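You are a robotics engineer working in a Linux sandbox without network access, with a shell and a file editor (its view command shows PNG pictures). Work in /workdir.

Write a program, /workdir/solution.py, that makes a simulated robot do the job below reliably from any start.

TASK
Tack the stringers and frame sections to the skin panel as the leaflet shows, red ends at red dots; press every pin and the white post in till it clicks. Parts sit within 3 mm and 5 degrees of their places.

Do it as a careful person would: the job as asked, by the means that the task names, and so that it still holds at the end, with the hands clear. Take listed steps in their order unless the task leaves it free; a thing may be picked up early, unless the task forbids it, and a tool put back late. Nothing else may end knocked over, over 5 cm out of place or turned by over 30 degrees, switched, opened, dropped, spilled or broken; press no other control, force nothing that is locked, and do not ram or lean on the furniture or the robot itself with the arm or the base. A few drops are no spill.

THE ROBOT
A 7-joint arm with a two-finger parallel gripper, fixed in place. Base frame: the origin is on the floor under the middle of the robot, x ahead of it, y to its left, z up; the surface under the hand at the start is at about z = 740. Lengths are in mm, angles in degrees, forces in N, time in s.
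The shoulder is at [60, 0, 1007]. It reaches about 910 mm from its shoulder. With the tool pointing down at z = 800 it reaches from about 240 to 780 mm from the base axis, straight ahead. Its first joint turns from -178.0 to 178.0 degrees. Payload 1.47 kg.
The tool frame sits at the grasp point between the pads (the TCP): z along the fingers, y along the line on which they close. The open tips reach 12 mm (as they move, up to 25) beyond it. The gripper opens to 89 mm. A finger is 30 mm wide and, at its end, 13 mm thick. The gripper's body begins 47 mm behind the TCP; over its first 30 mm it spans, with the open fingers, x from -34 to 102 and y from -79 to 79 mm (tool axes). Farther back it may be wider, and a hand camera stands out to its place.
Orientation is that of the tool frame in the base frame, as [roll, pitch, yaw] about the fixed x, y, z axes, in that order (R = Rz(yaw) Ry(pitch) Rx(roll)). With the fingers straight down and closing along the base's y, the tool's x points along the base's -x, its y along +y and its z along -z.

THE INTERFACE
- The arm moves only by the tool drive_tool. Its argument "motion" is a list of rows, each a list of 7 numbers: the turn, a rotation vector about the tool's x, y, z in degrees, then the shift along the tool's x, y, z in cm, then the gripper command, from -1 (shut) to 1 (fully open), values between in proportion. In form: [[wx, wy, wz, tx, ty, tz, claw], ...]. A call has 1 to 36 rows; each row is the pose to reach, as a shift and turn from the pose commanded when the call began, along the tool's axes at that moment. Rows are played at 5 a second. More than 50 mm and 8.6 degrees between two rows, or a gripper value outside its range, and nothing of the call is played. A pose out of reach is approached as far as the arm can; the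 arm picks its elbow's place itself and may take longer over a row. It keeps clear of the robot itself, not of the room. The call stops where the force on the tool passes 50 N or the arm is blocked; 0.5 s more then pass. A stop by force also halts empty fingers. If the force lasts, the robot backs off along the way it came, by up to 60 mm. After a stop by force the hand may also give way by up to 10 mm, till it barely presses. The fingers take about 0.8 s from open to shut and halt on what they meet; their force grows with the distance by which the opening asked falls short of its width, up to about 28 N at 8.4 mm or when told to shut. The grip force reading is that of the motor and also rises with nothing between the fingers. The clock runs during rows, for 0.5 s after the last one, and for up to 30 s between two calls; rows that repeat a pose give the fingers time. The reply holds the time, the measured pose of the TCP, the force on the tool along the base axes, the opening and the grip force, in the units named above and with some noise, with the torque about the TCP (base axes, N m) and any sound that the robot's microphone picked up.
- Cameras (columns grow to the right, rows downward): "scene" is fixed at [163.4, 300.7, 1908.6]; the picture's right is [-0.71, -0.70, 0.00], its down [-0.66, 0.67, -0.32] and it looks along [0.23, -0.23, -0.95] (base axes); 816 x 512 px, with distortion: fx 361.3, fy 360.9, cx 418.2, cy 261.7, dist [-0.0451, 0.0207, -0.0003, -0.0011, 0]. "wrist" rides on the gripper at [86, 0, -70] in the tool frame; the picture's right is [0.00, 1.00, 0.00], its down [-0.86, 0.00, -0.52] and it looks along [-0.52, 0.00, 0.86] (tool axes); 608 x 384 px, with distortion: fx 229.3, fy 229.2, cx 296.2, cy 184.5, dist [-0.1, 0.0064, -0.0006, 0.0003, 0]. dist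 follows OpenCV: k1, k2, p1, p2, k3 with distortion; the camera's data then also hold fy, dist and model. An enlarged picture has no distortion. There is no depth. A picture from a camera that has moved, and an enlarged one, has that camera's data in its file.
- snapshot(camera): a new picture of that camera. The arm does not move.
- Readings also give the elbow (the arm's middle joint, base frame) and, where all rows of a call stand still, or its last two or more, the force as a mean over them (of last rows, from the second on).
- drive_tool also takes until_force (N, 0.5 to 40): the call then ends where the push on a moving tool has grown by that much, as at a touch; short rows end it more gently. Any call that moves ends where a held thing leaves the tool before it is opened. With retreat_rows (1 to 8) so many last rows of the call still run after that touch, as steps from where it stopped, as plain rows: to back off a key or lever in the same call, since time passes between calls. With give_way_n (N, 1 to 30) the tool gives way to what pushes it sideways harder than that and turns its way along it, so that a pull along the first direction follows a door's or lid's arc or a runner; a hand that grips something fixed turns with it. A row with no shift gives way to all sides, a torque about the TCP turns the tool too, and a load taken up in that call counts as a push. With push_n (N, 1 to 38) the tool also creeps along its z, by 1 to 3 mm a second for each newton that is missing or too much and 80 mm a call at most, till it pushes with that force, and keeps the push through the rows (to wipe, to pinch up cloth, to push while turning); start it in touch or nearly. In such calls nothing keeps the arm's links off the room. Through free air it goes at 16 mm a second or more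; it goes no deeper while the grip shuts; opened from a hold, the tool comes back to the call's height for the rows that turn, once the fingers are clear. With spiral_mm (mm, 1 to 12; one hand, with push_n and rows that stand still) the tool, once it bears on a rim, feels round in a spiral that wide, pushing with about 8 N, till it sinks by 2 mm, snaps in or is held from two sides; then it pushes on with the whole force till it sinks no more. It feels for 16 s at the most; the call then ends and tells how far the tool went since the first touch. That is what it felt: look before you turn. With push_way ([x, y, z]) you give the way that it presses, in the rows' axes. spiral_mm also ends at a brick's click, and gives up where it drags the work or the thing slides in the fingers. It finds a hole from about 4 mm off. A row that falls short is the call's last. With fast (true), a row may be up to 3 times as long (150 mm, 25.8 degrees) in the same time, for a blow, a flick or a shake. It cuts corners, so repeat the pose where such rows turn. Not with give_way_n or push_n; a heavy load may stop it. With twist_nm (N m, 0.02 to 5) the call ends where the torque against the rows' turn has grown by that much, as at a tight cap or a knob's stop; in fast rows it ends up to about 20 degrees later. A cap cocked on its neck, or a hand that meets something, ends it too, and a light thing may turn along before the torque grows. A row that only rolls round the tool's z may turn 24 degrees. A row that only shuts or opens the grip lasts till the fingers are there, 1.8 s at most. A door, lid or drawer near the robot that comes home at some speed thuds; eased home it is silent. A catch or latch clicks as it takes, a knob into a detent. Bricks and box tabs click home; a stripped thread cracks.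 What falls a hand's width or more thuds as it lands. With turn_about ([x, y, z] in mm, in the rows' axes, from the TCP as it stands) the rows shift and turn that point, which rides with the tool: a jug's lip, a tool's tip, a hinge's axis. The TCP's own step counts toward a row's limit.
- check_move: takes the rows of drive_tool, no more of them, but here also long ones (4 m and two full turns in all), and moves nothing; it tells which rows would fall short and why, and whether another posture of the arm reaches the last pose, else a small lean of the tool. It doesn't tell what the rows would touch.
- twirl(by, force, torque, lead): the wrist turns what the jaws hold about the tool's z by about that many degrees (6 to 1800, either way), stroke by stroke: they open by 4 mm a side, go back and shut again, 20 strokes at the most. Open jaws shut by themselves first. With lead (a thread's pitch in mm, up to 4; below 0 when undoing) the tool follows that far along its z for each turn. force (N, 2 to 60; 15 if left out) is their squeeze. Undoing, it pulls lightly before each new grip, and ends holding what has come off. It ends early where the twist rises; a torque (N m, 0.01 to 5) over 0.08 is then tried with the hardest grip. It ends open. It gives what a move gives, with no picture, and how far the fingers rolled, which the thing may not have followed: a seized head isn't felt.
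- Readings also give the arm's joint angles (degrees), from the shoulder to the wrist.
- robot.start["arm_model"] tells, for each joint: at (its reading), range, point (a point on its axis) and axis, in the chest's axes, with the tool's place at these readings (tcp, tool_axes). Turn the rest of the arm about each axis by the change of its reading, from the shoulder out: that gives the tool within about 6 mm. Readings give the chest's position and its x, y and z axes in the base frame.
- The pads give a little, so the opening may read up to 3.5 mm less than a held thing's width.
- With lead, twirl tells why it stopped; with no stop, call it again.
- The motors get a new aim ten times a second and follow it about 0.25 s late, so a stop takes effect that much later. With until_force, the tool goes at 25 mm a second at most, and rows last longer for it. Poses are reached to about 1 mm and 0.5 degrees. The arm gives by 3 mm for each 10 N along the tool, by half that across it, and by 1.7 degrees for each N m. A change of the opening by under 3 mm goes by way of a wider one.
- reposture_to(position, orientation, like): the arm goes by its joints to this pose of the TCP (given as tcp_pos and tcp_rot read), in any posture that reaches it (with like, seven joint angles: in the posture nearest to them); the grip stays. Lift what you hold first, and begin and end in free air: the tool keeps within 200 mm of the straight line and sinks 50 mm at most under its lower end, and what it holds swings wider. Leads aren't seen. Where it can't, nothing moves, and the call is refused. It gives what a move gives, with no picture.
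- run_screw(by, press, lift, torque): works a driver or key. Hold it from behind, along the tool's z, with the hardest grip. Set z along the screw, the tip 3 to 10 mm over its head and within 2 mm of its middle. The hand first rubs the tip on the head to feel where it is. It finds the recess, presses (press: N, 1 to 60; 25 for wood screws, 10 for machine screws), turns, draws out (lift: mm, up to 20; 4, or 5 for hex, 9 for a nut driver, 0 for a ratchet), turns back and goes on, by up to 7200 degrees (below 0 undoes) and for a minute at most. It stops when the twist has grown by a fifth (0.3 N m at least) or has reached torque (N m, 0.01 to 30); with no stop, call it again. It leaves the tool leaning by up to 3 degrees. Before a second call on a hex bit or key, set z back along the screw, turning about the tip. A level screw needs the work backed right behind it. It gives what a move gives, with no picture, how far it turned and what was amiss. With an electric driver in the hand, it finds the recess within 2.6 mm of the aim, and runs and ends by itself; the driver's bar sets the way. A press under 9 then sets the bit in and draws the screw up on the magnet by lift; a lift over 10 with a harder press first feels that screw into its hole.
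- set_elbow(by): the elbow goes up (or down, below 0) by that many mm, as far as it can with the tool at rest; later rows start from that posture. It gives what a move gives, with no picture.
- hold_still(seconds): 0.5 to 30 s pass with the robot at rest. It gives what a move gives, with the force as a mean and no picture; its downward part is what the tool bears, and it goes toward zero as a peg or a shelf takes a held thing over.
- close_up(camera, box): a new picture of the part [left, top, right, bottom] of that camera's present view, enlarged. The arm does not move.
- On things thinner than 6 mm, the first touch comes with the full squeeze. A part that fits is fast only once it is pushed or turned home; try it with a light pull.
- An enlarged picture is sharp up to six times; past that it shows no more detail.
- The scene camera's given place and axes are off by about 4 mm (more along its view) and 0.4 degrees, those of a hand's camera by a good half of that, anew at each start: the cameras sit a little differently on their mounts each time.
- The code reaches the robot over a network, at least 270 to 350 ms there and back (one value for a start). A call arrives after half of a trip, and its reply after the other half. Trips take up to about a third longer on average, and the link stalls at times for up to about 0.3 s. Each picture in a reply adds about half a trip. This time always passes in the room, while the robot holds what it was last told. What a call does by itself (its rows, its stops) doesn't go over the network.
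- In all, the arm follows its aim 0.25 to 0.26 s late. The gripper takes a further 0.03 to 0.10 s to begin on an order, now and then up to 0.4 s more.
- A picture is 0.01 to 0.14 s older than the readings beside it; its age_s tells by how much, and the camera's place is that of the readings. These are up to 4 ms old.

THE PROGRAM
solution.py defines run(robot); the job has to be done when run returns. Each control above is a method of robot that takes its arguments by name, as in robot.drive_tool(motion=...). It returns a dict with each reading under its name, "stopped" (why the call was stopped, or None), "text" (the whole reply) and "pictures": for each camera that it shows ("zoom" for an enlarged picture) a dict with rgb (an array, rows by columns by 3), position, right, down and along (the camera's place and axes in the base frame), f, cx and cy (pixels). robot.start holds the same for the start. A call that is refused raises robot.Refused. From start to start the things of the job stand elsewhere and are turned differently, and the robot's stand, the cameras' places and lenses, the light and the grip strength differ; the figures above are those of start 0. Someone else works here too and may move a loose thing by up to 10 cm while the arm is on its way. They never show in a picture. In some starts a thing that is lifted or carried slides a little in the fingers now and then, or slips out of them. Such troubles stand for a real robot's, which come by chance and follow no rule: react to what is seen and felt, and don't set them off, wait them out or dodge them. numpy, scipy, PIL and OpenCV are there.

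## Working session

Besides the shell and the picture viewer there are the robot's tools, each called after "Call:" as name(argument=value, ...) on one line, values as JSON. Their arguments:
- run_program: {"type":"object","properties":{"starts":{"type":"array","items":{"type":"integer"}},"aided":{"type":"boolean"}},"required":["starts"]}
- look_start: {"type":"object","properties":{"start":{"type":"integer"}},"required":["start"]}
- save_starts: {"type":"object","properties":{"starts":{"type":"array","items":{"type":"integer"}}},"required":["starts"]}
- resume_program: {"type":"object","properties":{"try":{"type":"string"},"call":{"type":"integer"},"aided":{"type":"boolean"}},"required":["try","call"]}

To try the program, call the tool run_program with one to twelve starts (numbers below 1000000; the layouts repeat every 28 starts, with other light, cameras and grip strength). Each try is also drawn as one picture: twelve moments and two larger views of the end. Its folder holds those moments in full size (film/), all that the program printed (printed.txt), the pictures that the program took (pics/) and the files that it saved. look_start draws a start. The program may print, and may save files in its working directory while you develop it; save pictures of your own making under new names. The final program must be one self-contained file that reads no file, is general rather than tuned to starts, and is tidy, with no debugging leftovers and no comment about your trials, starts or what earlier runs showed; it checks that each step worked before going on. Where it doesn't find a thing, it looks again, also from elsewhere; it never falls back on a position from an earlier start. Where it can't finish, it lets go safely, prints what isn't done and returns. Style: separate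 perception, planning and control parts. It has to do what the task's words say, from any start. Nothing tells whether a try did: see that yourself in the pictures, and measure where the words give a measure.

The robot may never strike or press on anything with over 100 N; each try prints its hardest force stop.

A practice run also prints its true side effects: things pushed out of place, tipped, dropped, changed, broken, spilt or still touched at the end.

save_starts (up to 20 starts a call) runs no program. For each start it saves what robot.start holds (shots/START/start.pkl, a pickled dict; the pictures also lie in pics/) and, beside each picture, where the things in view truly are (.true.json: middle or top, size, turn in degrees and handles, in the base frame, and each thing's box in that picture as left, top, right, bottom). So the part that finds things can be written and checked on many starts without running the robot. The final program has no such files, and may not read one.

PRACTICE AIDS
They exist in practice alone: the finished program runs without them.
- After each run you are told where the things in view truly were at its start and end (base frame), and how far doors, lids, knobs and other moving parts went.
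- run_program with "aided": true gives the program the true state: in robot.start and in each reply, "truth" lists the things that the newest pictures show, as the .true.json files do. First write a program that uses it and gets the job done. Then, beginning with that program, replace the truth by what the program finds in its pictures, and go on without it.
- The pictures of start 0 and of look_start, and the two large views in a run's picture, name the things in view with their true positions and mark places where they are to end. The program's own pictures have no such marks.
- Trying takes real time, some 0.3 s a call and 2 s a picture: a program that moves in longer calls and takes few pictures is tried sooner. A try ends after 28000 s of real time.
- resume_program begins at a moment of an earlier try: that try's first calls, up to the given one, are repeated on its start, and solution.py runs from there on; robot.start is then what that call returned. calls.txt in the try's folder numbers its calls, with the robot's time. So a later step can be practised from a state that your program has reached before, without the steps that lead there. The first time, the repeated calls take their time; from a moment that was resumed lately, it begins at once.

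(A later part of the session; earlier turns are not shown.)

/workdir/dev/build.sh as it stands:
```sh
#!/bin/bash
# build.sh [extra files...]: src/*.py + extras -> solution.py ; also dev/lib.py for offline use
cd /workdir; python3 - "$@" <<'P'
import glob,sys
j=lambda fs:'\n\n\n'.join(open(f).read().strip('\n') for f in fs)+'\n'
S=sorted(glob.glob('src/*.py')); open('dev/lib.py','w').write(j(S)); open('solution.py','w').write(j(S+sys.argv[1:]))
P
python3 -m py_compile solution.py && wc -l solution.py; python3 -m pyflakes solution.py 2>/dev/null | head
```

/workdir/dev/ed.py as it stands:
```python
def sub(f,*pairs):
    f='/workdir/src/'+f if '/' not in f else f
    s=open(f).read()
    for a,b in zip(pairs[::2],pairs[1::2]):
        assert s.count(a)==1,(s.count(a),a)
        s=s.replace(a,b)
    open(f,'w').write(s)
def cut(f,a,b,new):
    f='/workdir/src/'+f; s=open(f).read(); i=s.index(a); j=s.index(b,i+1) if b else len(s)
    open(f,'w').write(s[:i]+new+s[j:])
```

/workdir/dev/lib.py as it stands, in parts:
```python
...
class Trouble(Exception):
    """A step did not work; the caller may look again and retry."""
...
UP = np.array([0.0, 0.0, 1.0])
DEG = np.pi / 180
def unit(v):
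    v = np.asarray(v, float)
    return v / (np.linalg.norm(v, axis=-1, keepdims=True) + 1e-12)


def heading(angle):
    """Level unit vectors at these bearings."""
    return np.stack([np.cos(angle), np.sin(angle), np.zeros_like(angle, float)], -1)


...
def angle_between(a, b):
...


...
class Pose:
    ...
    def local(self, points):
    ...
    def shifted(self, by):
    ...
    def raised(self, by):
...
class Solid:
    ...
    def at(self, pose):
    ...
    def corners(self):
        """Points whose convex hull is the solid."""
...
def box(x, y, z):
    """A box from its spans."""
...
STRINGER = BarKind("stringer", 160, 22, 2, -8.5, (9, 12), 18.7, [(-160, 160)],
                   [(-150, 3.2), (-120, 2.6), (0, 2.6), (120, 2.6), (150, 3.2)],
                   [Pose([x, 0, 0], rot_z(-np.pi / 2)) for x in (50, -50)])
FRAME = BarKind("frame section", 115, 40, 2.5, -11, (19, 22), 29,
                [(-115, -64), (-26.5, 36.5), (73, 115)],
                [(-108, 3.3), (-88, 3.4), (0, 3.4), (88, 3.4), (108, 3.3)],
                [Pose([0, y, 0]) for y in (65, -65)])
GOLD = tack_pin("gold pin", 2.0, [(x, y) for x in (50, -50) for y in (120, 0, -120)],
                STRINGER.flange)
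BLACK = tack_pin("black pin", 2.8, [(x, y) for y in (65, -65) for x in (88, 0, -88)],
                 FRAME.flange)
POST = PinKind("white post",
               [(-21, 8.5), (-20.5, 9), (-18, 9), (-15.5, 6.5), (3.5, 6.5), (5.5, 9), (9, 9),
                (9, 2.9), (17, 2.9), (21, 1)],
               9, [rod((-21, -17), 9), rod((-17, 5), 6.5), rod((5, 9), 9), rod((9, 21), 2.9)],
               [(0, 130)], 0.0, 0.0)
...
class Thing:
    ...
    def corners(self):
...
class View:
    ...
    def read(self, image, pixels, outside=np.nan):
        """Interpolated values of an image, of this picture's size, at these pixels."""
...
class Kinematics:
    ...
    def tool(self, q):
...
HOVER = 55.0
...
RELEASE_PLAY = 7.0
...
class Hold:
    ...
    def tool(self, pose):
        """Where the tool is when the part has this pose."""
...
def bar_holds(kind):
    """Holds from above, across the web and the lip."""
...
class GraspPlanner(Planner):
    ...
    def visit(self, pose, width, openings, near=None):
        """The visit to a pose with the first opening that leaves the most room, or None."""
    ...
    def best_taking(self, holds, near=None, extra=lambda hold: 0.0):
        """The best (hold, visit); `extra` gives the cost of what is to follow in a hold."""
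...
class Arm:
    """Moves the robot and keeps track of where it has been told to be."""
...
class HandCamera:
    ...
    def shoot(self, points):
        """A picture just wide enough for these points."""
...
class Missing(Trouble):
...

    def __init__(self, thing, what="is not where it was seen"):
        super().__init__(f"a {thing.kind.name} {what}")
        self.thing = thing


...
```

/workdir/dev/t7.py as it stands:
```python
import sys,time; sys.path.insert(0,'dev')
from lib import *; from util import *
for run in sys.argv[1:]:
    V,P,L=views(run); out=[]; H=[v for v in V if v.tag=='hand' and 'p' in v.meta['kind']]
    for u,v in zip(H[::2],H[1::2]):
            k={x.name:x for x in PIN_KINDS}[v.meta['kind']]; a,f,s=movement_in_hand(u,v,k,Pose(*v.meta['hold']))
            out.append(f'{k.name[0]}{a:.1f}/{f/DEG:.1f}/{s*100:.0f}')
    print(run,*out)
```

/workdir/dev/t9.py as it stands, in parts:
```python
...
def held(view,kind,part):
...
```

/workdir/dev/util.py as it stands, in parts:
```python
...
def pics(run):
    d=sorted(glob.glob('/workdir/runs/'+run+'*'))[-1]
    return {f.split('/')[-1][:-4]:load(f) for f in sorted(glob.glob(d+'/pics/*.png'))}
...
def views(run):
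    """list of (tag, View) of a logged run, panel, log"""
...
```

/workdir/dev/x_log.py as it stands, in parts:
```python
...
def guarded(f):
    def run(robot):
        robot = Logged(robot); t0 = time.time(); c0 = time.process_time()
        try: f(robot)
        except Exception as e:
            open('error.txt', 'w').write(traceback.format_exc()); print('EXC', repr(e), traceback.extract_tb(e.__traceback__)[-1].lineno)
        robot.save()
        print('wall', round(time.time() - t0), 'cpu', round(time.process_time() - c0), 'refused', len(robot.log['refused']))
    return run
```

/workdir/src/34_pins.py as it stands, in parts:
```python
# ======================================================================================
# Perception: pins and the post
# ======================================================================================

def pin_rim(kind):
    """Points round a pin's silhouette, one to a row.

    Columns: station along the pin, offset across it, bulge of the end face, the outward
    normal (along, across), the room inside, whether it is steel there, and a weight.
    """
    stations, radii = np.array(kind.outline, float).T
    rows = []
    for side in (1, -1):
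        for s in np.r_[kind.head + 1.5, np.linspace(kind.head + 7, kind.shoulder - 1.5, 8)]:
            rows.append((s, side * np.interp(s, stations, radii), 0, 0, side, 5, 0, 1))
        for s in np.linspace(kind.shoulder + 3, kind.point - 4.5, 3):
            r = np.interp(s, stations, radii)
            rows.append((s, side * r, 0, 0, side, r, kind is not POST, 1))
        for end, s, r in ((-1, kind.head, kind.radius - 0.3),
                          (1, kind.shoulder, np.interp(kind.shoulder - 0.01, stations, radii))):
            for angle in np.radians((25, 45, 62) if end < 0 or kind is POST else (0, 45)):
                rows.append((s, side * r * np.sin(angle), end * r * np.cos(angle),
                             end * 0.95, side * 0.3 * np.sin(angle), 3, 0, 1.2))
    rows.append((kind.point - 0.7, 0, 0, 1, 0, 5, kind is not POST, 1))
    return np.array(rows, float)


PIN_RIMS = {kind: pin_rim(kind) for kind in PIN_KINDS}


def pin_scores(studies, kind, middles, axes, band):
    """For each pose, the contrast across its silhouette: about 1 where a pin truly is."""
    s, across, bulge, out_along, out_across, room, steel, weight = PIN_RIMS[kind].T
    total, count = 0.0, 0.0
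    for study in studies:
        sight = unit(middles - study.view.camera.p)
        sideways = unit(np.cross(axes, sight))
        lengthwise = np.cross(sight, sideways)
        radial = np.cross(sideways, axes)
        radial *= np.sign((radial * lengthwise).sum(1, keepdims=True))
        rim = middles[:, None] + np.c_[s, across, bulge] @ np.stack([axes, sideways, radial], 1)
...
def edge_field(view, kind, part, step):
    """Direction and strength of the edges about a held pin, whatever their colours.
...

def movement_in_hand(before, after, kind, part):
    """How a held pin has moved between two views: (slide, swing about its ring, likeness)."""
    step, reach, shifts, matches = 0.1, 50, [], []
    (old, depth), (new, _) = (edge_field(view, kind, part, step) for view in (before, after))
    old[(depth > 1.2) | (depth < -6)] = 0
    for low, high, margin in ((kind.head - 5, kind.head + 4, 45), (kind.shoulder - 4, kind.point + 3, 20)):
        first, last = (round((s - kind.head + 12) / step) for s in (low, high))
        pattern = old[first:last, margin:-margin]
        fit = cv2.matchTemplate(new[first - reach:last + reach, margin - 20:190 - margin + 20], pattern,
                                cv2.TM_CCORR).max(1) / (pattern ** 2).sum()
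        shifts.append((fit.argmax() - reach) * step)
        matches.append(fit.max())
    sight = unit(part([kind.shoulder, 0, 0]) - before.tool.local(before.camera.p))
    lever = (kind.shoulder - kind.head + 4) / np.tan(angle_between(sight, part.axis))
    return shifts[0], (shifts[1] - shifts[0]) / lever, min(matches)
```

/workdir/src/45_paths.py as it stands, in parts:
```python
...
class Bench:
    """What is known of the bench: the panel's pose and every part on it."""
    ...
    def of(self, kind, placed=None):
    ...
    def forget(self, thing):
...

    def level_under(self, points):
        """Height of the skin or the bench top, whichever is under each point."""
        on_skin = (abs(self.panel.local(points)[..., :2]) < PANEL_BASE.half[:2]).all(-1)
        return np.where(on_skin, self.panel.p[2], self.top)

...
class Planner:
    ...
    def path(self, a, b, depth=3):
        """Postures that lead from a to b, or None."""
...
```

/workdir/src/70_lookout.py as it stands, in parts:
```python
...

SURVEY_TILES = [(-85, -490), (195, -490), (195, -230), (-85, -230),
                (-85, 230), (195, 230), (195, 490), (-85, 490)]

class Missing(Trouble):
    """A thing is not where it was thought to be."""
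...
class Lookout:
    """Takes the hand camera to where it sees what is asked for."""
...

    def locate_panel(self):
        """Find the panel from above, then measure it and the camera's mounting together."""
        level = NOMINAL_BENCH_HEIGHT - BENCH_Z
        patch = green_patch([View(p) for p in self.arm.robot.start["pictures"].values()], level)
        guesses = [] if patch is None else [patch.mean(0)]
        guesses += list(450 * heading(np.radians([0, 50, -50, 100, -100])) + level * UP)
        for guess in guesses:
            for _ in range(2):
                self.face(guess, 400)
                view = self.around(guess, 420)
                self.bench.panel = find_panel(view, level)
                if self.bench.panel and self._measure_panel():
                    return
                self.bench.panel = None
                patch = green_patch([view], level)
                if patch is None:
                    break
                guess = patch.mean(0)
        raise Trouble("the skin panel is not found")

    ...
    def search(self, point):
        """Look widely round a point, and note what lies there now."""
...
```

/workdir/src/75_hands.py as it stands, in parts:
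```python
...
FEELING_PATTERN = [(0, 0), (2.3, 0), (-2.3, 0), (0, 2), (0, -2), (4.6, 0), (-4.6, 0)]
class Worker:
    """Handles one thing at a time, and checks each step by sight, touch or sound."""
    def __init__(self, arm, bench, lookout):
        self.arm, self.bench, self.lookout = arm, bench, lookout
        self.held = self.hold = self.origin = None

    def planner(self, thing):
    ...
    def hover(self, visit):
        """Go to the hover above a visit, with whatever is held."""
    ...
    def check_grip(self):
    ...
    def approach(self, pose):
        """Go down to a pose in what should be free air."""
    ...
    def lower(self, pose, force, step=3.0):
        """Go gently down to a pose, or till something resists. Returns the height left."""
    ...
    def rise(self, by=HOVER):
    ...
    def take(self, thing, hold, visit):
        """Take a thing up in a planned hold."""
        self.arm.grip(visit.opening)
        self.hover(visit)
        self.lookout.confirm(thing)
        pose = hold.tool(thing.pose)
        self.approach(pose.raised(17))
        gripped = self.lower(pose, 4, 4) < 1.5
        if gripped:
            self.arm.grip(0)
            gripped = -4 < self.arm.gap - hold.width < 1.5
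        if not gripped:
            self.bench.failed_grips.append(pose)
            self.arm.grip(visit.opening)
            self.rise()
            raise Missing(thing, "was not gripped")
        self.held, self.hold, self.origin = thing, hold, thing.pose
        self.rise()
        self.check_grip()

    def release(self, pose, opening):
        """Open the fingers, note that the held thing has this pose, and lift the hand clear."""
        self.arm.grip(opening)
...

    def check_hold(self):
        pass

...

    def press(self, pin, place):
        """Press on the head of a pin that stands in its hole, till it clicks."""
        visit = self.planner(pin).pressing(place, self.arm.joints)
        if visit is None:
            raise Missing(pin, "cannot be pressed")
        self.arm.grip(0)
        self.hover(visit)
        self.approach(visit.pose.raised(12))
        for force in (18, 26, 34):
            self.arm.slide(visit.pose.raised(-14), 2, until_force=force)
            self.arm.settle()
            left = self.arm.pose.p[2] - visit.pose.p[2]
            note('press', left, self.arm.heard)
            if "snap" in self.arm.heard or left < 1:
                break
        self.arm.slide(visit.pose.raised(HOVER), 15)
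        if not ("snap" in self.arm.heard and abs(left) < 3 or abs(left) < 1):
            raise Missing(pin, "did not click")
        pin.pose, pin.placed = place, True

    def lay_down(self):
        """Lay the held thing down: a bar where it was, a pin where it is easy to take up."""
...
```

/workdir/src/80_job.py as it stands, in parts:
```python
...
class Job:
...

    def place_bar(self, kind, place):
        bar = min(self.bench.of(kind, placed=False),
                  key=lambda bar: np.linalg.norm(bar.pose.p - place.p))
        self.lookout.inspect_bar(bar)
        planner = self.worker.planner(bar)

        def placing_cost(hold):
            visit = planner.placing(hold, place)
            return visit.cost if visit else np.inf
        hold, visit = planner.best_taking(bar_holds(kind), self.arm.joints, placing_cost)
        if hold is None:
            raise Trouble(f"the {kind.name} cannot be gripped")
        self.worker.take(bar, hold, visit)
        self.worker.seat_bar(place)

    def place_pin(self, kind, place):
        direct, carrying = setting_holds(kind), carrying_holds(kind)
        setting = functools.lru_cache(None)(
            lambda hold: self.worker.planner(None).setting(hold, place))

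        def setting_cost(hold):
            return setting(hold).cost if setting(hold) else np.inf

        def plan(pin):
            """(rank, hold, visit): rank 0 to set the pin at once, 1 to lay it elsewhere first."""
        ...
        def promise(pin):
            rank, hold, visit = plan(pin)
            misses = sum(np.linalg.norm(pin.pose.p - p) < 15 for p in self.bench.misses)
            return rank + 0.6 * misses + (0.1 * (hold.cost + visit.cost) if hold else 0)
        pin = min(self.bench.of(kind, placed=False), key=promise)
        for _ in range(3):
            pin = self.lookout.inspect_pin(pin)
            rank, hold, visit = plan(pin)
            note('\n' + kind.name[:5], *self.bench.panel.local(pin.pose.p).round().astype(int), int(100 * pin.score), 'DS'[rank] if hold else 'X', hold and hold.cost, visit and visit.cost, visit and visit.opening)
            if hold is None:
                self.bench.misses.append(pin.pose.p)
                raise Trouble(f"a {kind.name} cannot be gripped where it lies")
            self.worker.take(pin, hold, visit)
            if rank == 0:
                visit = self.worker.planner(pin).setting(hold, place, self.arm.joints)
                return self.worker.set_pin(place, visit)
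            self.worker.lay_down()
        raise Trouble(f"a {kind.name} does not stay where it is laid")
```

```bash
cd /workdir && python3 - <<'E'
import sys; sys.path.insert(0,'dev')
from ed import *
cut('34_pins.py','def movement_in_hand',None,'''def movement_in_hand(before, after, kind, part):
    """How a held pin has moved between two views.

    Returns its slide, its swing about its ring, and how well its head and its point match.
    """
    step, along, aside, shifts, matches = 0.1, 50, 20, [], []
    (old, depth), (new, _) = (edge_field(view, kind, part, step) for view in (before, after))
    old[(depth > 1.2) | (depth < -6)] = 0
    for low, high, margin in ((kind.head - 5, kind.head + 4, 45),
                              (kind.shoulder - 4, kind.point + 3, 21)):
        first, last = (round((s - kind.head + 12) / step) for s in (low, high))
        pattern = old[first:last, margin:-margin]
        area = new[first - along:last + along, margin - aside:aside - margin]
        fit = cv2.matchTemplate(area, pattern, cv2.TM_CCORR).max(1) / (pattern ** 2).sum()
        shifts.append((fit.argmax() - along) * step)
        matches.append(fit.max())
    sight = unit(part([kind.shoulder, 0, 0]) - before.tool.local(before.camera.p))
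    lever = (kind.shoulder - kind.head + 4) / np.tan(angle_between(sight, part.axis))
    return shifts[0], (shifts[1] - shifts[0]) / lever, *matches
''')
sub('70_lookout.py','''SURVEY_TILES = [(-85, -490), (195, -490), (195, -230), (-85, -230),
                (-85, 230), (195, 230), (195, 490), (-85, 490)]''','''SURVEY_TILES = [(-85, -490), (195, -490), (195, -230), (-85, -230), (-60, 0), (130, 0),
                (-85, 230), (195, 230), (195, 490), (-85, 490)]''',
'''    def locate_panel(self):''','''    def in_hand(self, hold):
        """A picture of the pin between the fingers."""
        room = box((-36, 36), (-12, 12), (-12, 12))
        return self.camera.shoot(room.at(self.arm.pose @ hold.part).corners())

    def locate_panel(self):''')
sub('75_hands.py','''        self.held, self.hold, self.origin = thing, hold, thing.pose
        self.rise()
        self.check_grip()
''','''        self.held, self.hold, self.origin = thing, hold, thing.pose
        if isinstance(thing.kind, PinKind):
            self.as_gripped = self.lookout.in_hand(hold)
        self.rise()
        self.check_grip()
''','''        self.held = self.hold = self.origin = None
''','''        self.held = self.hold = self.origin = self.as_gripped = None
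''','''        self.hover(visit)
        self.check_hold()
        self.approach(visit.pose.raised(17))''','''        self.hover(visit)
        self.approach(visit.pose.raised(17))''')
cut('75_hands.py','    def check_hold(self):','    def press(','''    def check_hold(self, in_hole=False):
        """Check that the held pin still sits as it was gripped; a hole hides its point."""
        slide, swing, head, point = movement_in_hand(
            self.as_gripped, self.lookout.in_hand(self.hold), self.held.kind, self.hold.part)
        note('m', slide, swing / DEG, int(100 * head), int(100 * point))
        if in_hole:
            steady = head > 0.15 and abs(slide) < 4.5
        else:
            steady = min(head, point) > 0.22 and abs(slide) < 2.5 and abs(swing) < 7 * DEG
        if not steady:
            raise Trouble(f"the {self.held.kind.name} has moved in the fingers")

    def set_pin(self, place, visit):
        """Put the held pin into its hole and press it home."""
        pin = self.held
        self.hover(visit)
        self.arm.heard = ""
        ahead = unit(visit.pose.axis * [1, 1, 0])
        for along, across in FEELING_PATTERN:
            self.check_hold()
            pose = visit.pose.shifted(along * ahead + across * np.cross(UP, ahead))
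            self.approach(pose.raised(pin.kind.shank + 5 - visit.shortfall))
            left = visit.shortfall + self.lower(pose, 6, 2)
            note('in', left, visit.shortfall)
            if left < visit.shortfall + 3.5:
                self.check_hold(in_hole=True)
                self.release(place.raised(max(left, 0)), visit.opening)
                return self.press(pin, place)
            self.arm.slide(pose.raised(HOVER), 15)
        raise Trouble(f"the {pin.kind.name} does not find its hole")

''')
sub('75_hands.py','if left < visit.shortfall + 3.5:','if left < 8:')
open('src/75_hands.py','a').write('''
    def let_go(self):
        """Set down whatever is held, straight below if there is no better spot."""
        try:
            self.put_away()
        except Trouble:
            if self.held is not None:
                below = self.arm.aim.raised(self.bench.top + 20 - self.arm.aim.p[2])
                self.arm.slide(below, 15, until_force=4)
                self.release(self.arm.pose @ self.hold.part, self.hold.width + RELEASE_PLAY)
''')
sub('75_hands.py','''    def let_go(self):''','''    def back_off(self):
        """Lift the hand if it is low among the things on the bench."""
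        missing = self.bench.top + 110 - self.arm.pose.p[2]
        if missing > 0:
            self.rise(missing)

    def put_away(self):
        """Empty the hand after a step that did not work."""
        self.back_off()
        self.check_grip()
        if self.held is not None:
            self.lay_down()

    def let_go(self):''')
cut('80_job.py','# =====','    def place_bar','''# ======================================================================================
# The job
# ======================================================================================

ORDER = (STRINGER, GOLD, FRAME, BLACK, POST)


class Job:
    """The leaflet's steps in their order, each tried again until it has worked."""

    def __init__(self, robot):
        self.arm, self.bench = Arm(robot), Bench()
        self.lookout = Lookout(self.arm, self.bench)
        self.worker = Worker(self.arm, self.bench, self.lookout)

    def work(self):
        self.lookout.locate_panel()
        self.lookout.survey()
        for kind in ORDER:
            for place in kind.places:
                self.fill(kind, self.bench.panel @ place)

    def finish(self):
        """Leave the hand empty and well clear of the work."""
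        self.worker.let_go()
        self.worker.rise(max(0.0, self.bench.top + 220 - self.arm.pose.p[2]))

    def undone(self):
        counts = {kind: len(kind.places) - len(self.bench.of(kind, placed=True)) for kind in ORDER}
        return [f"{count} x {kind.name}" for kind, count in counts.items() if count]

    def fill(self, kind, place):
        """Bring a part of this kind to a place, looking the bench over anew when none is left.

        A spot where things went wrong is tried again only after the next look round.
        """
        step = self.place_bar if isinstance(kind, BarKind) else self.place_pin
        for round_ in range(4):
            if round_:
                self.lookout.survey(0.35 * heading(np.float64(2.1 * round_))[:2])
            for _ in range(8):
                things = [thing for thing in self.bench.of(kind, placed=False)
                          if self.bench.misses_at(thing) < 2 + round_]
                if things and self.attempt(step, things, place):
                    return
        raise Trouble(f"a {kind.name} could not be set")

    def attempt(self, step, *arguments):
        """Do a step, and tidy up after it if it fails. Returns whether it worked."""
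        try:
            step(*arguments)
            return True
        except Trouble as trouble:
            print("Trying again:", trouble)
            note('TROUBLE', str(trouble))
            self.recover(trouble)
            return False

    def recover(self, trouble):
        for _ in range(3):
            try:
                self.worker.put_away()
                if isinstance(trouble, Missing):
                    self.bench.forget(trouble.thing)
                    self.bench.misses.append(trouble.thing.pose.p)
                    self.lookout.search(trouble.thing.pose.p)
                return
            except Trouble as further:
                note('FURTHER', str(further))
                trouble = further
        if self.worker.held is not None:
            raise trouble

''')
sub('80_job.py','''    def place_bar(self, kind, place):
        bar = min(self.bench.of(kind, placed=False),
                  key=lambda bar: np.linalg.norm(bar.pose.p - place.p))
''','''    def place_bar(self, bars, place):
        bar = min(bars, key=lambda bar: np.linalg.norm(bar.pose.p - place.p))
''','planner.best_taking(bar_holds(kind)','planner.best_taking(bar_holds(bar.kind)',
'''            raise Trouble(f"the {kind.name} cannot be gripped")''','''            raise Missing(bar, "cannot be gripped where it lies")''',
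'''    def place_pin(self, kind, place):
''','''    def place_pin(self, pins, place):
        kind = pins[0].kind
''','''            misses = sum(np.linalg.norm(pin.pose.p - p) < 15 for p in self.bench.misses)
            return rank + 0.6 * misses + (0.1 * (hold.cost + visit.cost) if hold else 0)
        pin = min(self.bench.of(kind, placed=False), key=promise)
''','''            in_the_way = self.bench.level_under(pin.pose.p) > self.bench.top
            return (rank + 0.6 * self.bench.misses_at(pin) - 2 * in_the_way
                    + (0.1 * (hold.cost + visit.cost) if hold else 0))
        pin = min(pins, key=promise)
''','''                self.bench.misses.append(pin.pose.p)
                raise Trouble(f"a {kind.name} cannot be gripped where it lies")''','''                raise Missing(pin, "cannot be gripped where it lies")''')
open('src/80_job.py','a').write('''

def run(robot):
    job = Job(robot)
    try:
        job.work()
    except (Trouble, robot.Refused) as trouble:
        print("Stopped:", trouble)
    finally:
        job.finish()
    print("Not done: " + ", ".join(job.undone()) if job.undone() else "All parts are set.")
''')
sub('45_paths.py','''    def level_under(''','''    def misses_at(self, thing):
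        """How often a step has failed at the spot where a thing lies."""
        return sum(np.linalg.norm((thing.pose.p - p)[:2]) < 15 for p in self.misses)

    def level_under(''')
E
cat > dev/x_job.py <<'E'
NOTES = []
ROBOT = []
JOB = []
def note(*a):
    NOTES.append(' '.join(f'{x:.1f}' if isinstance(x, (float, np.floating)) else str(x) for x in a) + f' @{ROBOT[0].n};')

_in_hand = Lookout.in_hand
def in_hand(s, hold):
    r = s.arm.robot; r.tag = 'hand'; v = _in_hand(s, hold); r.tag = ''
    w = JOB[0].worker; r.log['pics'][-1].update(hold=[hold.part.p.tolist(), hold.part.R.tolist()], kind=w.held.kind.name)
    return v
Lookout.in_hand = in_hand
_init = Job.__init__
def init(s, robot):
    _init(s, robot); JOB[:] = [s]
Job.__init__ = init
_survey = Lookout.survey
def survey(s, *a):
    s.arm.robot.tag = 'survey'; _survey(s, *a); s.arm.robot.tag = ''
    note('\nsurvey', *[f'{k.name[0]}{len(s.bench.of(k, False))}' for k in ORDER])
Lookout.survey = survey
_recover = Job.recover
def recover(s, trouble):
    r = s.arm.robot
    if 'truth' in r.start:
        r.tag = 'truth'; r.snapshot(camera='scene'); r.tag = ''
    _recover(s, trouble)
Job.recover = recover
_run = run
_print = print
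def print(*a):
    if not str(a[0]).startswith('Trying'): _print(*a)

@guarded
def run(robot):
    np.set_printoptions(precision=1, suppress=True); ROBOT[:] = [robot]
    try: _run(robot)
    finally:
        job = JOB[0]
        open('notes.txt', 'w').write(' '.join(NOTES) + '\n')
        _print('troubles', sum('TROUBLE' in n for n in NOTES))
        P = job.bench.panel; C = job.lookout.camera.correction
        robot.log['mount'] = job.lookout.camera.mount.p.tolist(); robot.log['panel'] = [P.p.tolist(), P.R.tolist()]; robot.log['corr'] = [C.p.tolist(), C.R.tolist()]
E
sed -i 's/a,f,s=movement_in_hand/a,f,s,s2=movement_in_hand/; s/{s\*100:.0f}/{s*100:.0f},{s2*100:.0f}/' dev/t7.py
dev/build.sh dev/x_log.py dev/x_job.py; python3 dev/t7.py 020_start0 020_start1 020_start3
```

```text
2200 solution.py
020_start0 g0.5/-0.3/49,101 g-0.2/-0.7/60,93 g0.2/-0.7/59,40 g0.2/-1.1/59,74 g0.3/-1.8/63,89 g0.2/-1.1/61,83 b0.1/0.0/54,71 b0.1/-1.1/47,90 b0.1/-0.9/59,93 b0.1/-1.3/53,71 b0.2/-0.4/49,82
020_start1 g-0.2/-1.0/62,105 g-0.2/-2.2/60,97 g0.0/-0.7/61,103 g0.0/-2.6/54,96 g2.5/-9.5/9,7
020_start3 g-0.2/-3.8/42,75 g0.0/-0.9/61,110 g0.4/-0.9/59,89 g0.4/-0.9/53,91 g0.4/-0.7/53,79 g0.6/-0.9/63,82 b0.1/-0.3/68,62 b0.2/-0.7/59,70 b0.4/-0.3/75,90 b-0.1/-1.0/64,41 b0.6/0.0/47,43 b0.7/-0.9/45,79 w0.0/-1.1/88,74
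```

```bash
cd /workdir && sed -i 's/steady = head > 0.15 and/steady = head > 0.2 and/' src/75_hands.py && dev/build.sh dev/x_log.py dev/x_job.py
```

```text
2200 solution.py
```

Call:
run_program(starts=[0,1,2,6,7,8], aided=true)

```text
start 0: the program ran to its end; ended at 1497 s after 851 calls; force stops 0; side effects: none; picture: runs/021_start0/film.png
truly, at the start (base frame, mm): stringer middle [451.0, 167.0, 751.0], turned 0.0 degrees; frame section middle [476.0, -309.0, 760.0], turned -90.0 degrees; stringer middle [449.0, 230.0, 751.0], turned 1.0 degrees; frame section middle [476.0, -381.0, 760.0], turned -90.0 degrees; gold tack pin middle [277.0, 263.0, 746.0], turned 118.0 degrees; gold tack pin middle [353.0, 345.0, 746.0], turned 118.0 degrees; gold tack pin middle [303.0, 376.0, 746.0], turned 17.0 degrees; gold tack pin middle [393.0, 411.0, 746.0], turned 22.0 degrees; gold tack pin middle [574.0, 378.0, 746.0], turned -160.0 degrees; gold tack pin middle [262.0, 351.0, 746.0], turned -132.0 degrees; black tack pin middle [375.0, -495.0, 746.0], turned 63.0 degrees; black tack pin middle [281.0, -264.0, 746.0], turned -137.0 degrees; black tack pin middle [692.0, -465.0, 746.0], turned 128.0 degrees; black tack pin middle [666.0, -324.0, 746.0], turned 35.0 degrees; black tack pin middle [666.0, -530.0, 746.0], turned 47.0 degrees; black tack pin middle [408.0, -593.0, 746.0], turned 164.0 degrees
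truly, at the end (base frame, mm): stringer middle [495.0, -73.0, 773.0], turned -90.0 degrees; frame section middle [441.0, 1.0, 782.0], turned -90.0 degrees; stringer middle [395.0, -73.0, 773.0], turned -90.0 degrees; frame section middle [441.0, -129.0, 782.0], turned -90.0 degrees; gold tack pin middle [491.0, -73.0, 775.0], turned 119.0 degrees; gold tack pin middle [391.0, -193.0, 775.0], turned 96.0 degrees; gold tack pin middle [391.0, 47.0, 775.0], turned 49.0 degrees; gold tack pin middle [491.0, 47.0, 775.0], turned 59.0 degrees; gold tack pin middle [391.0, -73.0, 775.0], turned 104.0 degrees; gold tack pin middle [491.0, -193.0, 775.0], turned 99.0 degrees; black tack pin middle [441.0, -138.0, 775.0], turned -175.0 degrees; black tack pin middle [441.0, -8.0, 775.0], turned -144.0 degrees; black tack pin middle [353.0, -138.0, 775.0], turned -161.0 degrees; black tack pin middle [353.0, -8.0, 775.0], turned -134.0 degrees; black tack pin middle [529.0, -138.0, 775.0], turned -161.0 degrees; black tack pin middle [529.0, -8.0, 775.0], turned -150.0 degrees
All parts are set.
troubles 1
wall 2108 cpu 91 refused 0

start 1: the program ran to its end; ended at 3386 s after 1973 calls; force stops 0; side effects: none; picture: runs/021_start1/film.png
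truly, at the start (base frame, mm): stringer middle [486.0, 273.0, 751.0], turned 0.0 degrees; frame section middle [511.0, -203.0, 760.0], turned -90.0 degrees; stringer middle [486.0, 338.0, 751.0], turned 0.0 degrees; frame section middle [511.0, -275.0, 760.0], turned -90.0 degrees; gold tack pin middle [603.0, 447.0, 746.0], turned -161.0 degrees; gold tack pin middle [302.0, 229.0, 746.0], turned -29.0 degrees; gold tack pin middle [451.0, 513.0, 746.0], turned -52.0 degrees; gold tack pin middle [567.0, 515.0, 746.0], turned -81.0 degrees; gold tack pin middle [386.0, 445.0, 746.0], turned 94.0 degrees; gold tack pin middle [746.0, 377.0, 746.0], turned -67.0 degrees; black tack pin middle [567.0, -424.0, 746.0], turned 84.0 degrees; black tack pin middle [725.0, -393.0, 746.0], turned 39.0 degrees; black tack pin middle [365.0, -260.0, 746.0], turned 88.0 degrees; black tack pin middle [435.0, -445.0, 746.0], turned 62.0 degrees; black tack pin middle [729.0, -313.0, 746.0], turned 88.0 degrees; black tack pin middle [648.0, -160.0, 746.0], turned -154.0 degrees
truly, at the end (base frame, mm): stringer middle [531.0, 33.0, 773.0], turned -90.0 degrees; frame section middle [511.0, -203.0, 760.0], turned -90.0 degrees; stringer middle [431.0, 33.0, 773.0], turned -90.0 degrees; frame section middle [511.0, -275.0, 760.0], turned -90.0 degrees; gold tack pin middle [427.0, 33.0, 775.0], turned -59.0 degrees; gold tack pin middle [426.0, 153.0, 775.0], turned 55.0 degrees; gold tack pin middle [526.0, -87.0, 775.0], turned 115.0 degrees; gold tack pin middle [526.0, 153.0, 775.0], turned 72.0 degrees; gold tack pin middle [462.0, 294.0, 746.0], turned 84.0 degrees; gold tack pin middle [526.0, 33.0, 775.0], turned 68.0 degrees; black tack pin middle [567.0, -424.0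, 746.0], turned 84.0 degrees; black tack pin middle [725.0, -393.0, 746.0], turned 39.0 degrees; black tack pin middle [365.0, -260.0, 746.0], turned 88.0 degrees; black tack pin middle [435.0, -445.0, 746.0], turned 62.0 degrees; black tack pin middle [729.0, -313.0, 746.0], turned 88.0 degrees; black tack pin middle [648.0, -160.0, 746.0], turned -154.0 degrees
Stopped: a gold pin could not be set
Not done: 2 x gold pin, 2 x frame section, 6 x black pin, 1 x white post
troubles 34
wall 4959 cpu 212 refused 0

start 2: the program ran to its end; ended at 1954 s after 1103 calls; force stops 0; side effects: none; picture: runs/021_start2/film.png
truly, at the start (base frame, mm): stringer middle [592.0, 167.0, 751.0], turned 0.0 degrees; frame section middle [617.0, -309.0, 760.0], turned -90.0 degrees; stringer middle [592.0, 232.0, 751.0], turned 0.0 degrees; frame section middle [617.0, -381.0, 760.0], turned -90.0 degrees; gold tack pin middle [810.0, 330.0, 746.0], turned 8.0 degrees; gold tack pin middle [410.0, 294.0, 746.0], turned 83.0 degrees; gold tack pin middle [434.0, 385.0, 746.0], turned -163.0 degrees; gold tack pin middle [403.0, 100.0, 746.0], turned 167.0 degrees; gold tack pin middle [533.0, 393.0, 746.0], turned -92.0 degrees; gold tack pin middle [736.0, 108.0, 746.0], turned 82.0 degrees; black tack pin middle [724.0, -543.0, 746.0], turned 123.0 degrees; black tack pin middle [420.0, -398.0, 746.0], turned -1.0 degrees; black tack pin middle [504.0, -356.0, 746.0], turned 83.0 degrees; black tack pin middle [401.0, -313.0, 746.0], turned 170.0 degrees; black tack pin middle [498.0, -289.0, 746.0], turned -87.0 degrees; black tack pin middle [528.0, -503.0, 746.0], turned 20.0 degrees
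truly, at the end (base frame, mm): stringer middle [637.0, -73.0, 773.0], turned -90.0 degrees; frame section middle [583.0, 1.0, 782.0], turned -90.0 degrees; stringer middle [537.0, -73.0, 773.0], turned -90.0 degrees; frame section middle [583.0, -129.0, 782.0], turned -90.0 degrees; gold tack pin middle [532.0, -193.0, 775.0], turned 64.0 degrees; gold tack pin middle [632.0, -73.0, 775.0], turned 109.0 degrees; gold tack pin middle [632.0, 47.0, 775.0], turned 71.0 degrees; gold tack pin middle [532.0, 47.0, 775.0], turned 45.0 degrees; gold tack pin middle [633.0, -193.0, 775.0], turned 110.0 degrees; gold tack pin middle [532.0, -73.0, 775.0], turned 65.0 degrees; black tack pin middle [724.0, -543.0, 746.0], turned 123.0 degrees; black tack pin middle [583.0, -8.0, 775.0], turned -116.0 degrees; black tack pin middle [504.0, -356.0, 746.0], turned 83.0 degrees; black tack pin middle [670.0, -8.0, 775.0], turned -151.0 degrees; black tack pin middle [495.0, -8.0, 775.0], turned 6.0 degrees; black tack pin middle [487.0, 174.0, 746.0], turned -49.0 degrees
Stopped: a black pin could not be set
Not done: 3 x black pin, 1 x white post
troubles 35
wall 2918 cpu 291 refused 0

start 6: the program ran to its end; ended at 832 s after 463 calls; force stops 0; side effects: none; picture: runs/021_start6/film.png
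truly, at the start (base frame, mm): stringer middle [251.0, 487.0, 751.0], turned 45.0 degrees; frame section middle [605.0, 168.0, 760.0], turned -45.0 degrees; stringer middle [205.0, 533.0, 751.0], turned 45.0 degrees; frame section middle [656.0, 117.0, 760.0], turned -45.0 degrees; gold tack pin middle [46.0, 537.0, 746.0], turned 172.0 degrees; gold tack pin middle [195.0, 772.0, 746.0], turned 180.0 degrees; gold tack pin middle [278.0, 749.0, 746.0], turned -143.0 degrees; gold tack pin middle [156.0, 597.0, 768.0], turned -45.0 degrees; gold tack pin middle [15.0, 620.0, 746.0], turned 58.0 degrees; black tack pin middle [427.0, 86.0, 746.0], turned -140.0 degrees; black tack pin middle [913.0, 161.0, 746.0], turned -108.0 degrees; black tack pin middle [657.0, -106.0, 746.0], turned -156.0 degrees; black tack pin middle [324.0, 146.0, 746.0], turned -101.0 degrees; black tack pin middle [728.0, -68.0, 746.0], turned 80.0 degrees; black tack pin middle [710.0, 299.0, 746.0], turned -88.0 degrees; white cable post middle [444.0, 22.0, 749.0], turned 69.0 degrees
truly, at the end (base frame, mm): stringer middle [452.0, 349.0, 773.0], turned -45.0 degrees; frame section middle [605.0, 168.0, 760.0], turned -45.0 degrees; stringer middle [381.0, 278.0, 773.0], turned -45.0 degrees; frame section middle [656.0, 117.0, 760.0], turned -45.0 degrees; gold tack pin middle [293.0, 360.0, 775.0], turned 151.0 degrees; gold tack pin middle [533.0, 261.0, 775.0], turned 170.0 degrees; gold tack pin middle [448.0, 346.0, 775.0], turned 148.0 degrees; gold tack pin middle [156.0, 597.0, 768.0], turned -45.0 degrees; gold tack pin middle [363.0, 431.0, 775.0], turned 113.0 degrees; gold tack pin middle [378.0, 275.0, 775.0], turned 158.0 degrees; black tack pin middle [427.0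, 86.0, 746.0], turned -140.0 degrees; black tack pin middle [913.0, 161.0, 746.0], turned -108.0 degrees; black tack pin middle [657.0, -106.0, 746.0], turned -156.0 degrees; black tack pin middle [324.0, 146.0, 746.0], turned -101.0 degrees; black tack pin middle [728.0, -68.0, 746.0], turned 80.0 degrees; black tack pin middle [710.0, 299.0, 746.0], turned -88.0 degrees
Stopped: a gold pin could not be set
Not done: 1 x gold pin, 2 x frame section, 6 x black pin, 1 x white post
troubles 0
wall 1165 cpu 81 refused 0

start 7: the program ran to its end; ended at 715 s after 401 calls; force stops 0; side effects: none; picture: runs/021_start7/film.png
truly, at the start (base frame, mm): stringer middle [486.0, 273.0, 751.0], turned 0.0 degrees; frame section middle [511.0, -203.0, 760.0], turned -90.0 degrees; stringer middle [474.0, 342.0, 751.0], turned 0.0 degrees; frame section middle [511.0, -275.0, 760.0], turned -90.0 degrees; gold tack pin middle [328.0, 155.0, 756.0], turned -63.0 degrees; gold tack pin middle [366.0, 515.0, 746.0], turned -88.0 degrees; gold tack pin middle [721.0, 354.0, 746.0], turned -79.0 degrees; gold tack pin middle [308.0, 482.0, 746.0], turned -127.0 degrees; gold tack pin middle [663.0, 414.0, 746.0], turned 47.0 degrees; gold tack pin middle [546.0, 557.0, 746.0], turned -103.0 degrees; black tack pin middle [485.0, -444.0, 746.0], turned 19.0 degrees; black tack pin middle [651.0, -130.0, 746.0], turned 163.0 degrees; black tack pin middle [316.0, -211.0, 746.0], turned 156.0 degrees; black tack pin middle [461.0, -480.0, 746.0], turned 147.0 degrees; black tack pin middle [673.0, -155.0, 746.0], turned -159.0 degrees; black tack pin middle [295.0, -336.0, 746.0], turned -47.0 degrees
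truly, at the end (base frame, mm): stringer middle [531.0, 33.0, 773.0], turned -90.0 degrees; frame section middle [511.0, -203.0, 760.0], turned -90.0 degrees; stringer middle [431.0, 33.0, 773.0], turned -90.0 degrees; frame section middle [511.0, -275.0, 760.0], turned -90.0 degrees; gold tack pin middle [328.0, 155.0, 756.0], turned -63.0 degrees; gold tack pin middle [526.0, -87.0, 775.0], turned 112.0 degrees; gold tack pin middle [426.0, 153.0, 775.0], turned 71.0 degrees; gold tack pin middle [526.0, 153.0, 775.0], turned 69.0 degrees; gold tack pin middle [426.0, 33.0, 775.0], turned 56.0 degrees; gold tack pin middle [526.0, 33.0, 775.0], turned 71.0 degrees; black tack pin middle [485.0, -444.0, 746.0], turned 19.0 degrees; black tack pin middle [651.0, -130.0, 746.0], turned 163.0 degrees; black tack pin middle [316.0, -211.0, 746.0], turned 156.0 degrees; black tack pin middle [461.0, -480.0, 746.0], turned 147.0 degrees; black tack pin middle [673.0, -155.0, 746.0], turned -159.0 degrees; black tack pin middle [295.0, -336.0, 746.0], turned -47.0 degrees
Stopped: a gold pin could not be set
Not done: 1 x gold pin, 2 x frame section, 6 x black pin, 1 x white post
troubles 0
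wall 999 cpu 68 refused 0

start 8: the program ran to its end; ended at 332 s after 185 calls; force stops 0; side effects: none; picture: runs/021_start8/film.png
truly, at the start (base frame, mm): stringer middle [486.0, 131.0, 751.0], turned 0.0 degrees; frame section middle [511.0, -344.0, 760.0], turned -90.0 degrees; stringer middle [486.0, 196.0, 751.0], turned 0.0 degrees; frame section middle [511.0, -416.0, 760.0], turned -90.0 degrees; gold tack pin middle [315.0, 289.0, 746.0], turned 140.0 degrees; gold tack pin middle [290.0, 247.0, 746.0], turned 28.0 degrees; gold tack pin middle [401.0, 329.0, 746.0], turned -49.0 degrees; gold tack pin middle [632.0, 274.0, 746.0], turned -64.0 degrees; gold tack pin middle [367.0, 358.0, 746.0], turned -90.0 degrees; gold tack pin middle [332.0, 341.0, 746.0], turned 52.0 degrees; black tack pin middle [682.0, -504.0, 746.0], turned -19.0 degrees; black tack pin middle [733.0, -411.0, 746.0], turned 149.0 degrees; black tack pin middle [306.0, -511.0, 746.0], turned 130.0 degrees; black tack pin middle [379.0, -607.0, 746.0], turned 162.0 degrees; black tack pin middle [345.0, -460.0, 746.0], turned -110.0 degrees; black tack pin middle [487.0, -591.0, 746.0], turned 94.0 degrees
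truly, at the end (base frame, mm): stringer middle [487.0, 166.0, 750.0], turned 0.0 degrees; frame section middle [511.0, -344.0, 760.0], turned -90.0 degrees; stringer middle [524.0, 107.0, 766.0], turned -22.0 degrees; frame section middle [511.0, -416.0, 760.0], turned -90.0 degrees; gold tack pin middle [315.0, 289.0, 746.0], turned 140.0 degrees; gold tack pin middle [290.0, 247.0, 746.0], turned 28.0 degrees; gold tack pin middle [401.0, 329.0, 746.0], turned -49.0 degrees; gold tack pin middle [632.0, 274.0, 746.0], turned -64.0 degrees; gold tack pin middle [367.0, 358.0, 746.0], turned -90.0 degrees; gold tack pin middle [332.0, 341.0, 746.0], turned 52.0 degrees; black tack pin middle [682.0, -504.0, 746.0], turned -19.0 degrees; black tack pin middle [733.0, -411.0, 746.0], turned 149.0 degrees; black tack pin middle [306.0, -511.0, 746.0], turned 130.0 degrees; black tack pin middle [379.0, -607.0, 746.0], turned 162.0 degrees; black tack pin middle [345.0, -460.0, 746.0], turned -110.0 degrees; black tack pin middle [487.0, -591.0, 746.0], turned 94.0 degrees
Stopped: a stringer could not be set
Not done: 2 x stringer, 6 x gold pin, 2 x frame section, 6 x black pin, 1 x white post
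troubles 2
wall 441 cpu 59 refused 0
```

```bash
cd /workdir; cat > dev/notes.sh <<'E'
#!/bin/bash
# notes.sh RUN : compact notes (call numbers only at troubles)
python3 - "$@" <<'P'
import sys,re,glob
for run in sys.argv[1:]:
    s=open(glob.glob('/workdir/runs/'+run+'*')[0]+'/notes.txt').read()
    s=re.sub(r'(TROUBLE|FURTHER)([^@]*)@(\d+);',lambda m:m[1][0]+'!'+m[2].replace(' a ',' ').replace('is not where it was seen','gone').replace('cannot be gripped where it lies','ungrippable')+'#'+m[3]+';',s)
    s=re.sub(r' @\d+;',';',s); print('==',run,s)
P
E
chmod +x dev/notes.sh; dev/notes.sh 021_start0 021_start8 021_start6 021_start7 | cut -c1-330
```

```text
== 021_start0 
survey s2 g6 f2 b6 w1; bar -0.0; bar 0.2; 
gold  -49 483 -16 85 D 0.0 0.6 26; m 0.1 -1.1 49 90; in 4.9 3.5; m 0.1 -1.1 49 28; press 0.2 snap; 
gold  -164 336 -16 78 D 0.0 1.1 26; m 0.0 -1.1 52 77; in 5.0 3.5; m 0.1 -0.7 50 18; press 0.3 snap; 
gold  -179 423 -16 84 D 0.2 0.7 26; m 0.2 -0.6 40 98; in 5.4 3.5; m 0.2 -0.3 41 36; press 0.0 snap; 
gold  -138 448 -16 84 D 0.0 1.9 26; m 0.0 -1.1 55 70; in 7.2 6.0; m 0.1 -1.8 52 40; press 0.0 snap; 
gold  132 451 -16 83 S 0.0 0.2 26; 
gold  60 278 -16 83 D 0.3 1.1 26; m 0.2 -1.8 48 85; in 7.3 6.0; m 0.0 -0.9 48 49; press 0.2 snap; 
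gold  -88 418 -16 80 S 0.9 2.2 19; 
gold  -81 479 -16 86 D 0.3 1.1 26; m 0.1 -1.3 44 78; in 5.2 3.5; m 0.1 -0.9 39 28; press 0.4 snap; bar -0.0; bar -0.2; 
black -32 -520 -16 75 D 0.0 0.7 26; m 0.1 -0.7 41 69; in 6.0 3.5; m 0.0 -1.1 45 27; press -0.4 snap; 
black -161 -191 -16 73 S 0.0 0.3 26; 
black -20 -258 -16 79 D 0.3 1.1 26; m 0.1 -1.8 42 88; in 5.5 3.5; m 0.3 -1.8 38 28; press -0.2 snap; 
black 225 -251 -16 82 S 0.0 0.8 26; 
black -20 -254 -16 79 D 0.3 1.1 26; m -0.1 -1.3 46 92; in 5.3 3.5; m 0.2 -1.3 40 41; press -0.2 snap; 
black 226 -457 -16 79 S 0.4 0.9 26; 
black -21 -262 -16 78 D 0.3 0.9 26; m 0.4 -2.2 44 72; in 5.1 3.5; m 0.4 -2.2 36 22; press -0.3 snap; 
black -65 -422 -16 65 S 0.9 0.8 22; 
black -40 -279 -16 78 D 0.0 1.4 26; m 0.3 -1.4 44 84; in 5.5 3.5; m 0.4 -1.4 40 35; press -0.5 snap; 
black 252 -392 -16 76 S 1.8 0.5 62; 
black -20 -260 -16 76 D 0.3 1.0 26; m 0.0 -1.8 45 93; in 5.0 3.5; m 0.0 -1.8 43 35; press -0.4 snap; 
white 194 -192 -12 81 S 0.0 0.1 30; 
white -21 -257 -13 76 D 0.3 0.5 30; m -4.1 24.9 76 68; T! the white post has moved in the fingers #803; 
white 61 259 -13 81 D 0.3 1.6 30; m 0.2 0.0 100 72; in 4.3 3.5; m 0.3 25.5 91 21; press -1.8 snap;

== 021_start8 
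survey s2 g5 f2 b6 w1; T! stringer has left the fingers #61; T! move was stopped: the held thing left the tool; the commanded pose is now the measured one #82; F! stringer has left the fingers #84; 
survey s0 g6 f2 b7 w1; 
survey s0 g6 f2 b8 w1; 
survey s0 g5 f2 b7 w1;

== 021_start6 
survey s2 g4 f2 b5 w1; bar 0.3; bar 0.0; 
gold  -61 500 -16 87 D 0.0 0.6 26; m 0.0 -1.0 45 90; in 5.2 3.5; m 0.1 -1.4 42 21; press 0.6 snap; 
gold  215 405 -16 86 S 0.4 0.4 26; 
gold  0 259 -16 84 D 0.3 0.9 26; m 0.3 -1.3 43 85; in 5.3 3.5; m 0.1 -0.4 42 23; press 0.4 snap; 
gold  174 481 -16 89 S 0.2 0.2 26; 
gold  -1 262 -16 86 D 0.0 1.2 26; m 0.2 -0.7 47 89; in 6.0 3.5; m -0.1 -0.3 46 29; press 0.5 snap; 
gold  -98 421 -16 85 S 0.9 0.8 26; 
gold  -125 480 -16 87 D 0.3 1.8 26; m 0.3 -2.6 45 74; in 5.2 3.5; m 0.1 -1.3 37 22; press 0.5 snap; 
gold  -139 176 -16 89 S 1.9 0.4 62; 
gold  0 261 -16 85 D 0.0 1.1 26; m 0.0 -1.0 48 74; in 7.0 6.0; m -0.4 -1.4 43 41; press 0.5 snap; 
survey s0 g0 f2 b6 w1; 
survey s0 g0 f2 b6 w1; 
survey s0 g0 f2 b6 w1;

== 021_start7 
survey s2 g5 f2 b6 w1; bar 0.6; bar 0.6; 
gold  -169 448 -16 84 D 0.2 0.4 26; m -0.3 -1.2 42 100; in 5.0 3.5; m -0.3 0.9 41 48; press 0.1 snap; 
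gold  70 524 -16 81 D 0.2 0.5 26; m 0.2 -1.2 49 94; in 5.5 3.5; m 0.1 0.0 54 34; press -0.2 snap; 
gold  -111 481 -16 85 D 0.0 0.7 26; m 0.3 -1.0 47 91; in 5.1 3.5; m 0.1 -0.7 44 30; press -0.0 snap; 
gold  244 321 -16 84 D 0.3 1.1 26; m 0.1 -2.1 48 92; in 5.7 3.5; m 0.0 -0.9 46 33; press -0.0 snap; 
gold  186 380 -16 86 S 0.2 1.2 26; 
gold  -22 257 -16 85 D 0.3 1.2 26; m 0.1 -1.7 42 91; in 5.1 3.5; m -0.4 0.4 36 32; press 0.1 snap; 
survey s0 g0 f2 b5 w2; 
survey s0 g0 f2 b6 w1; 
survey s0 g0 f2 b6 w1;
```

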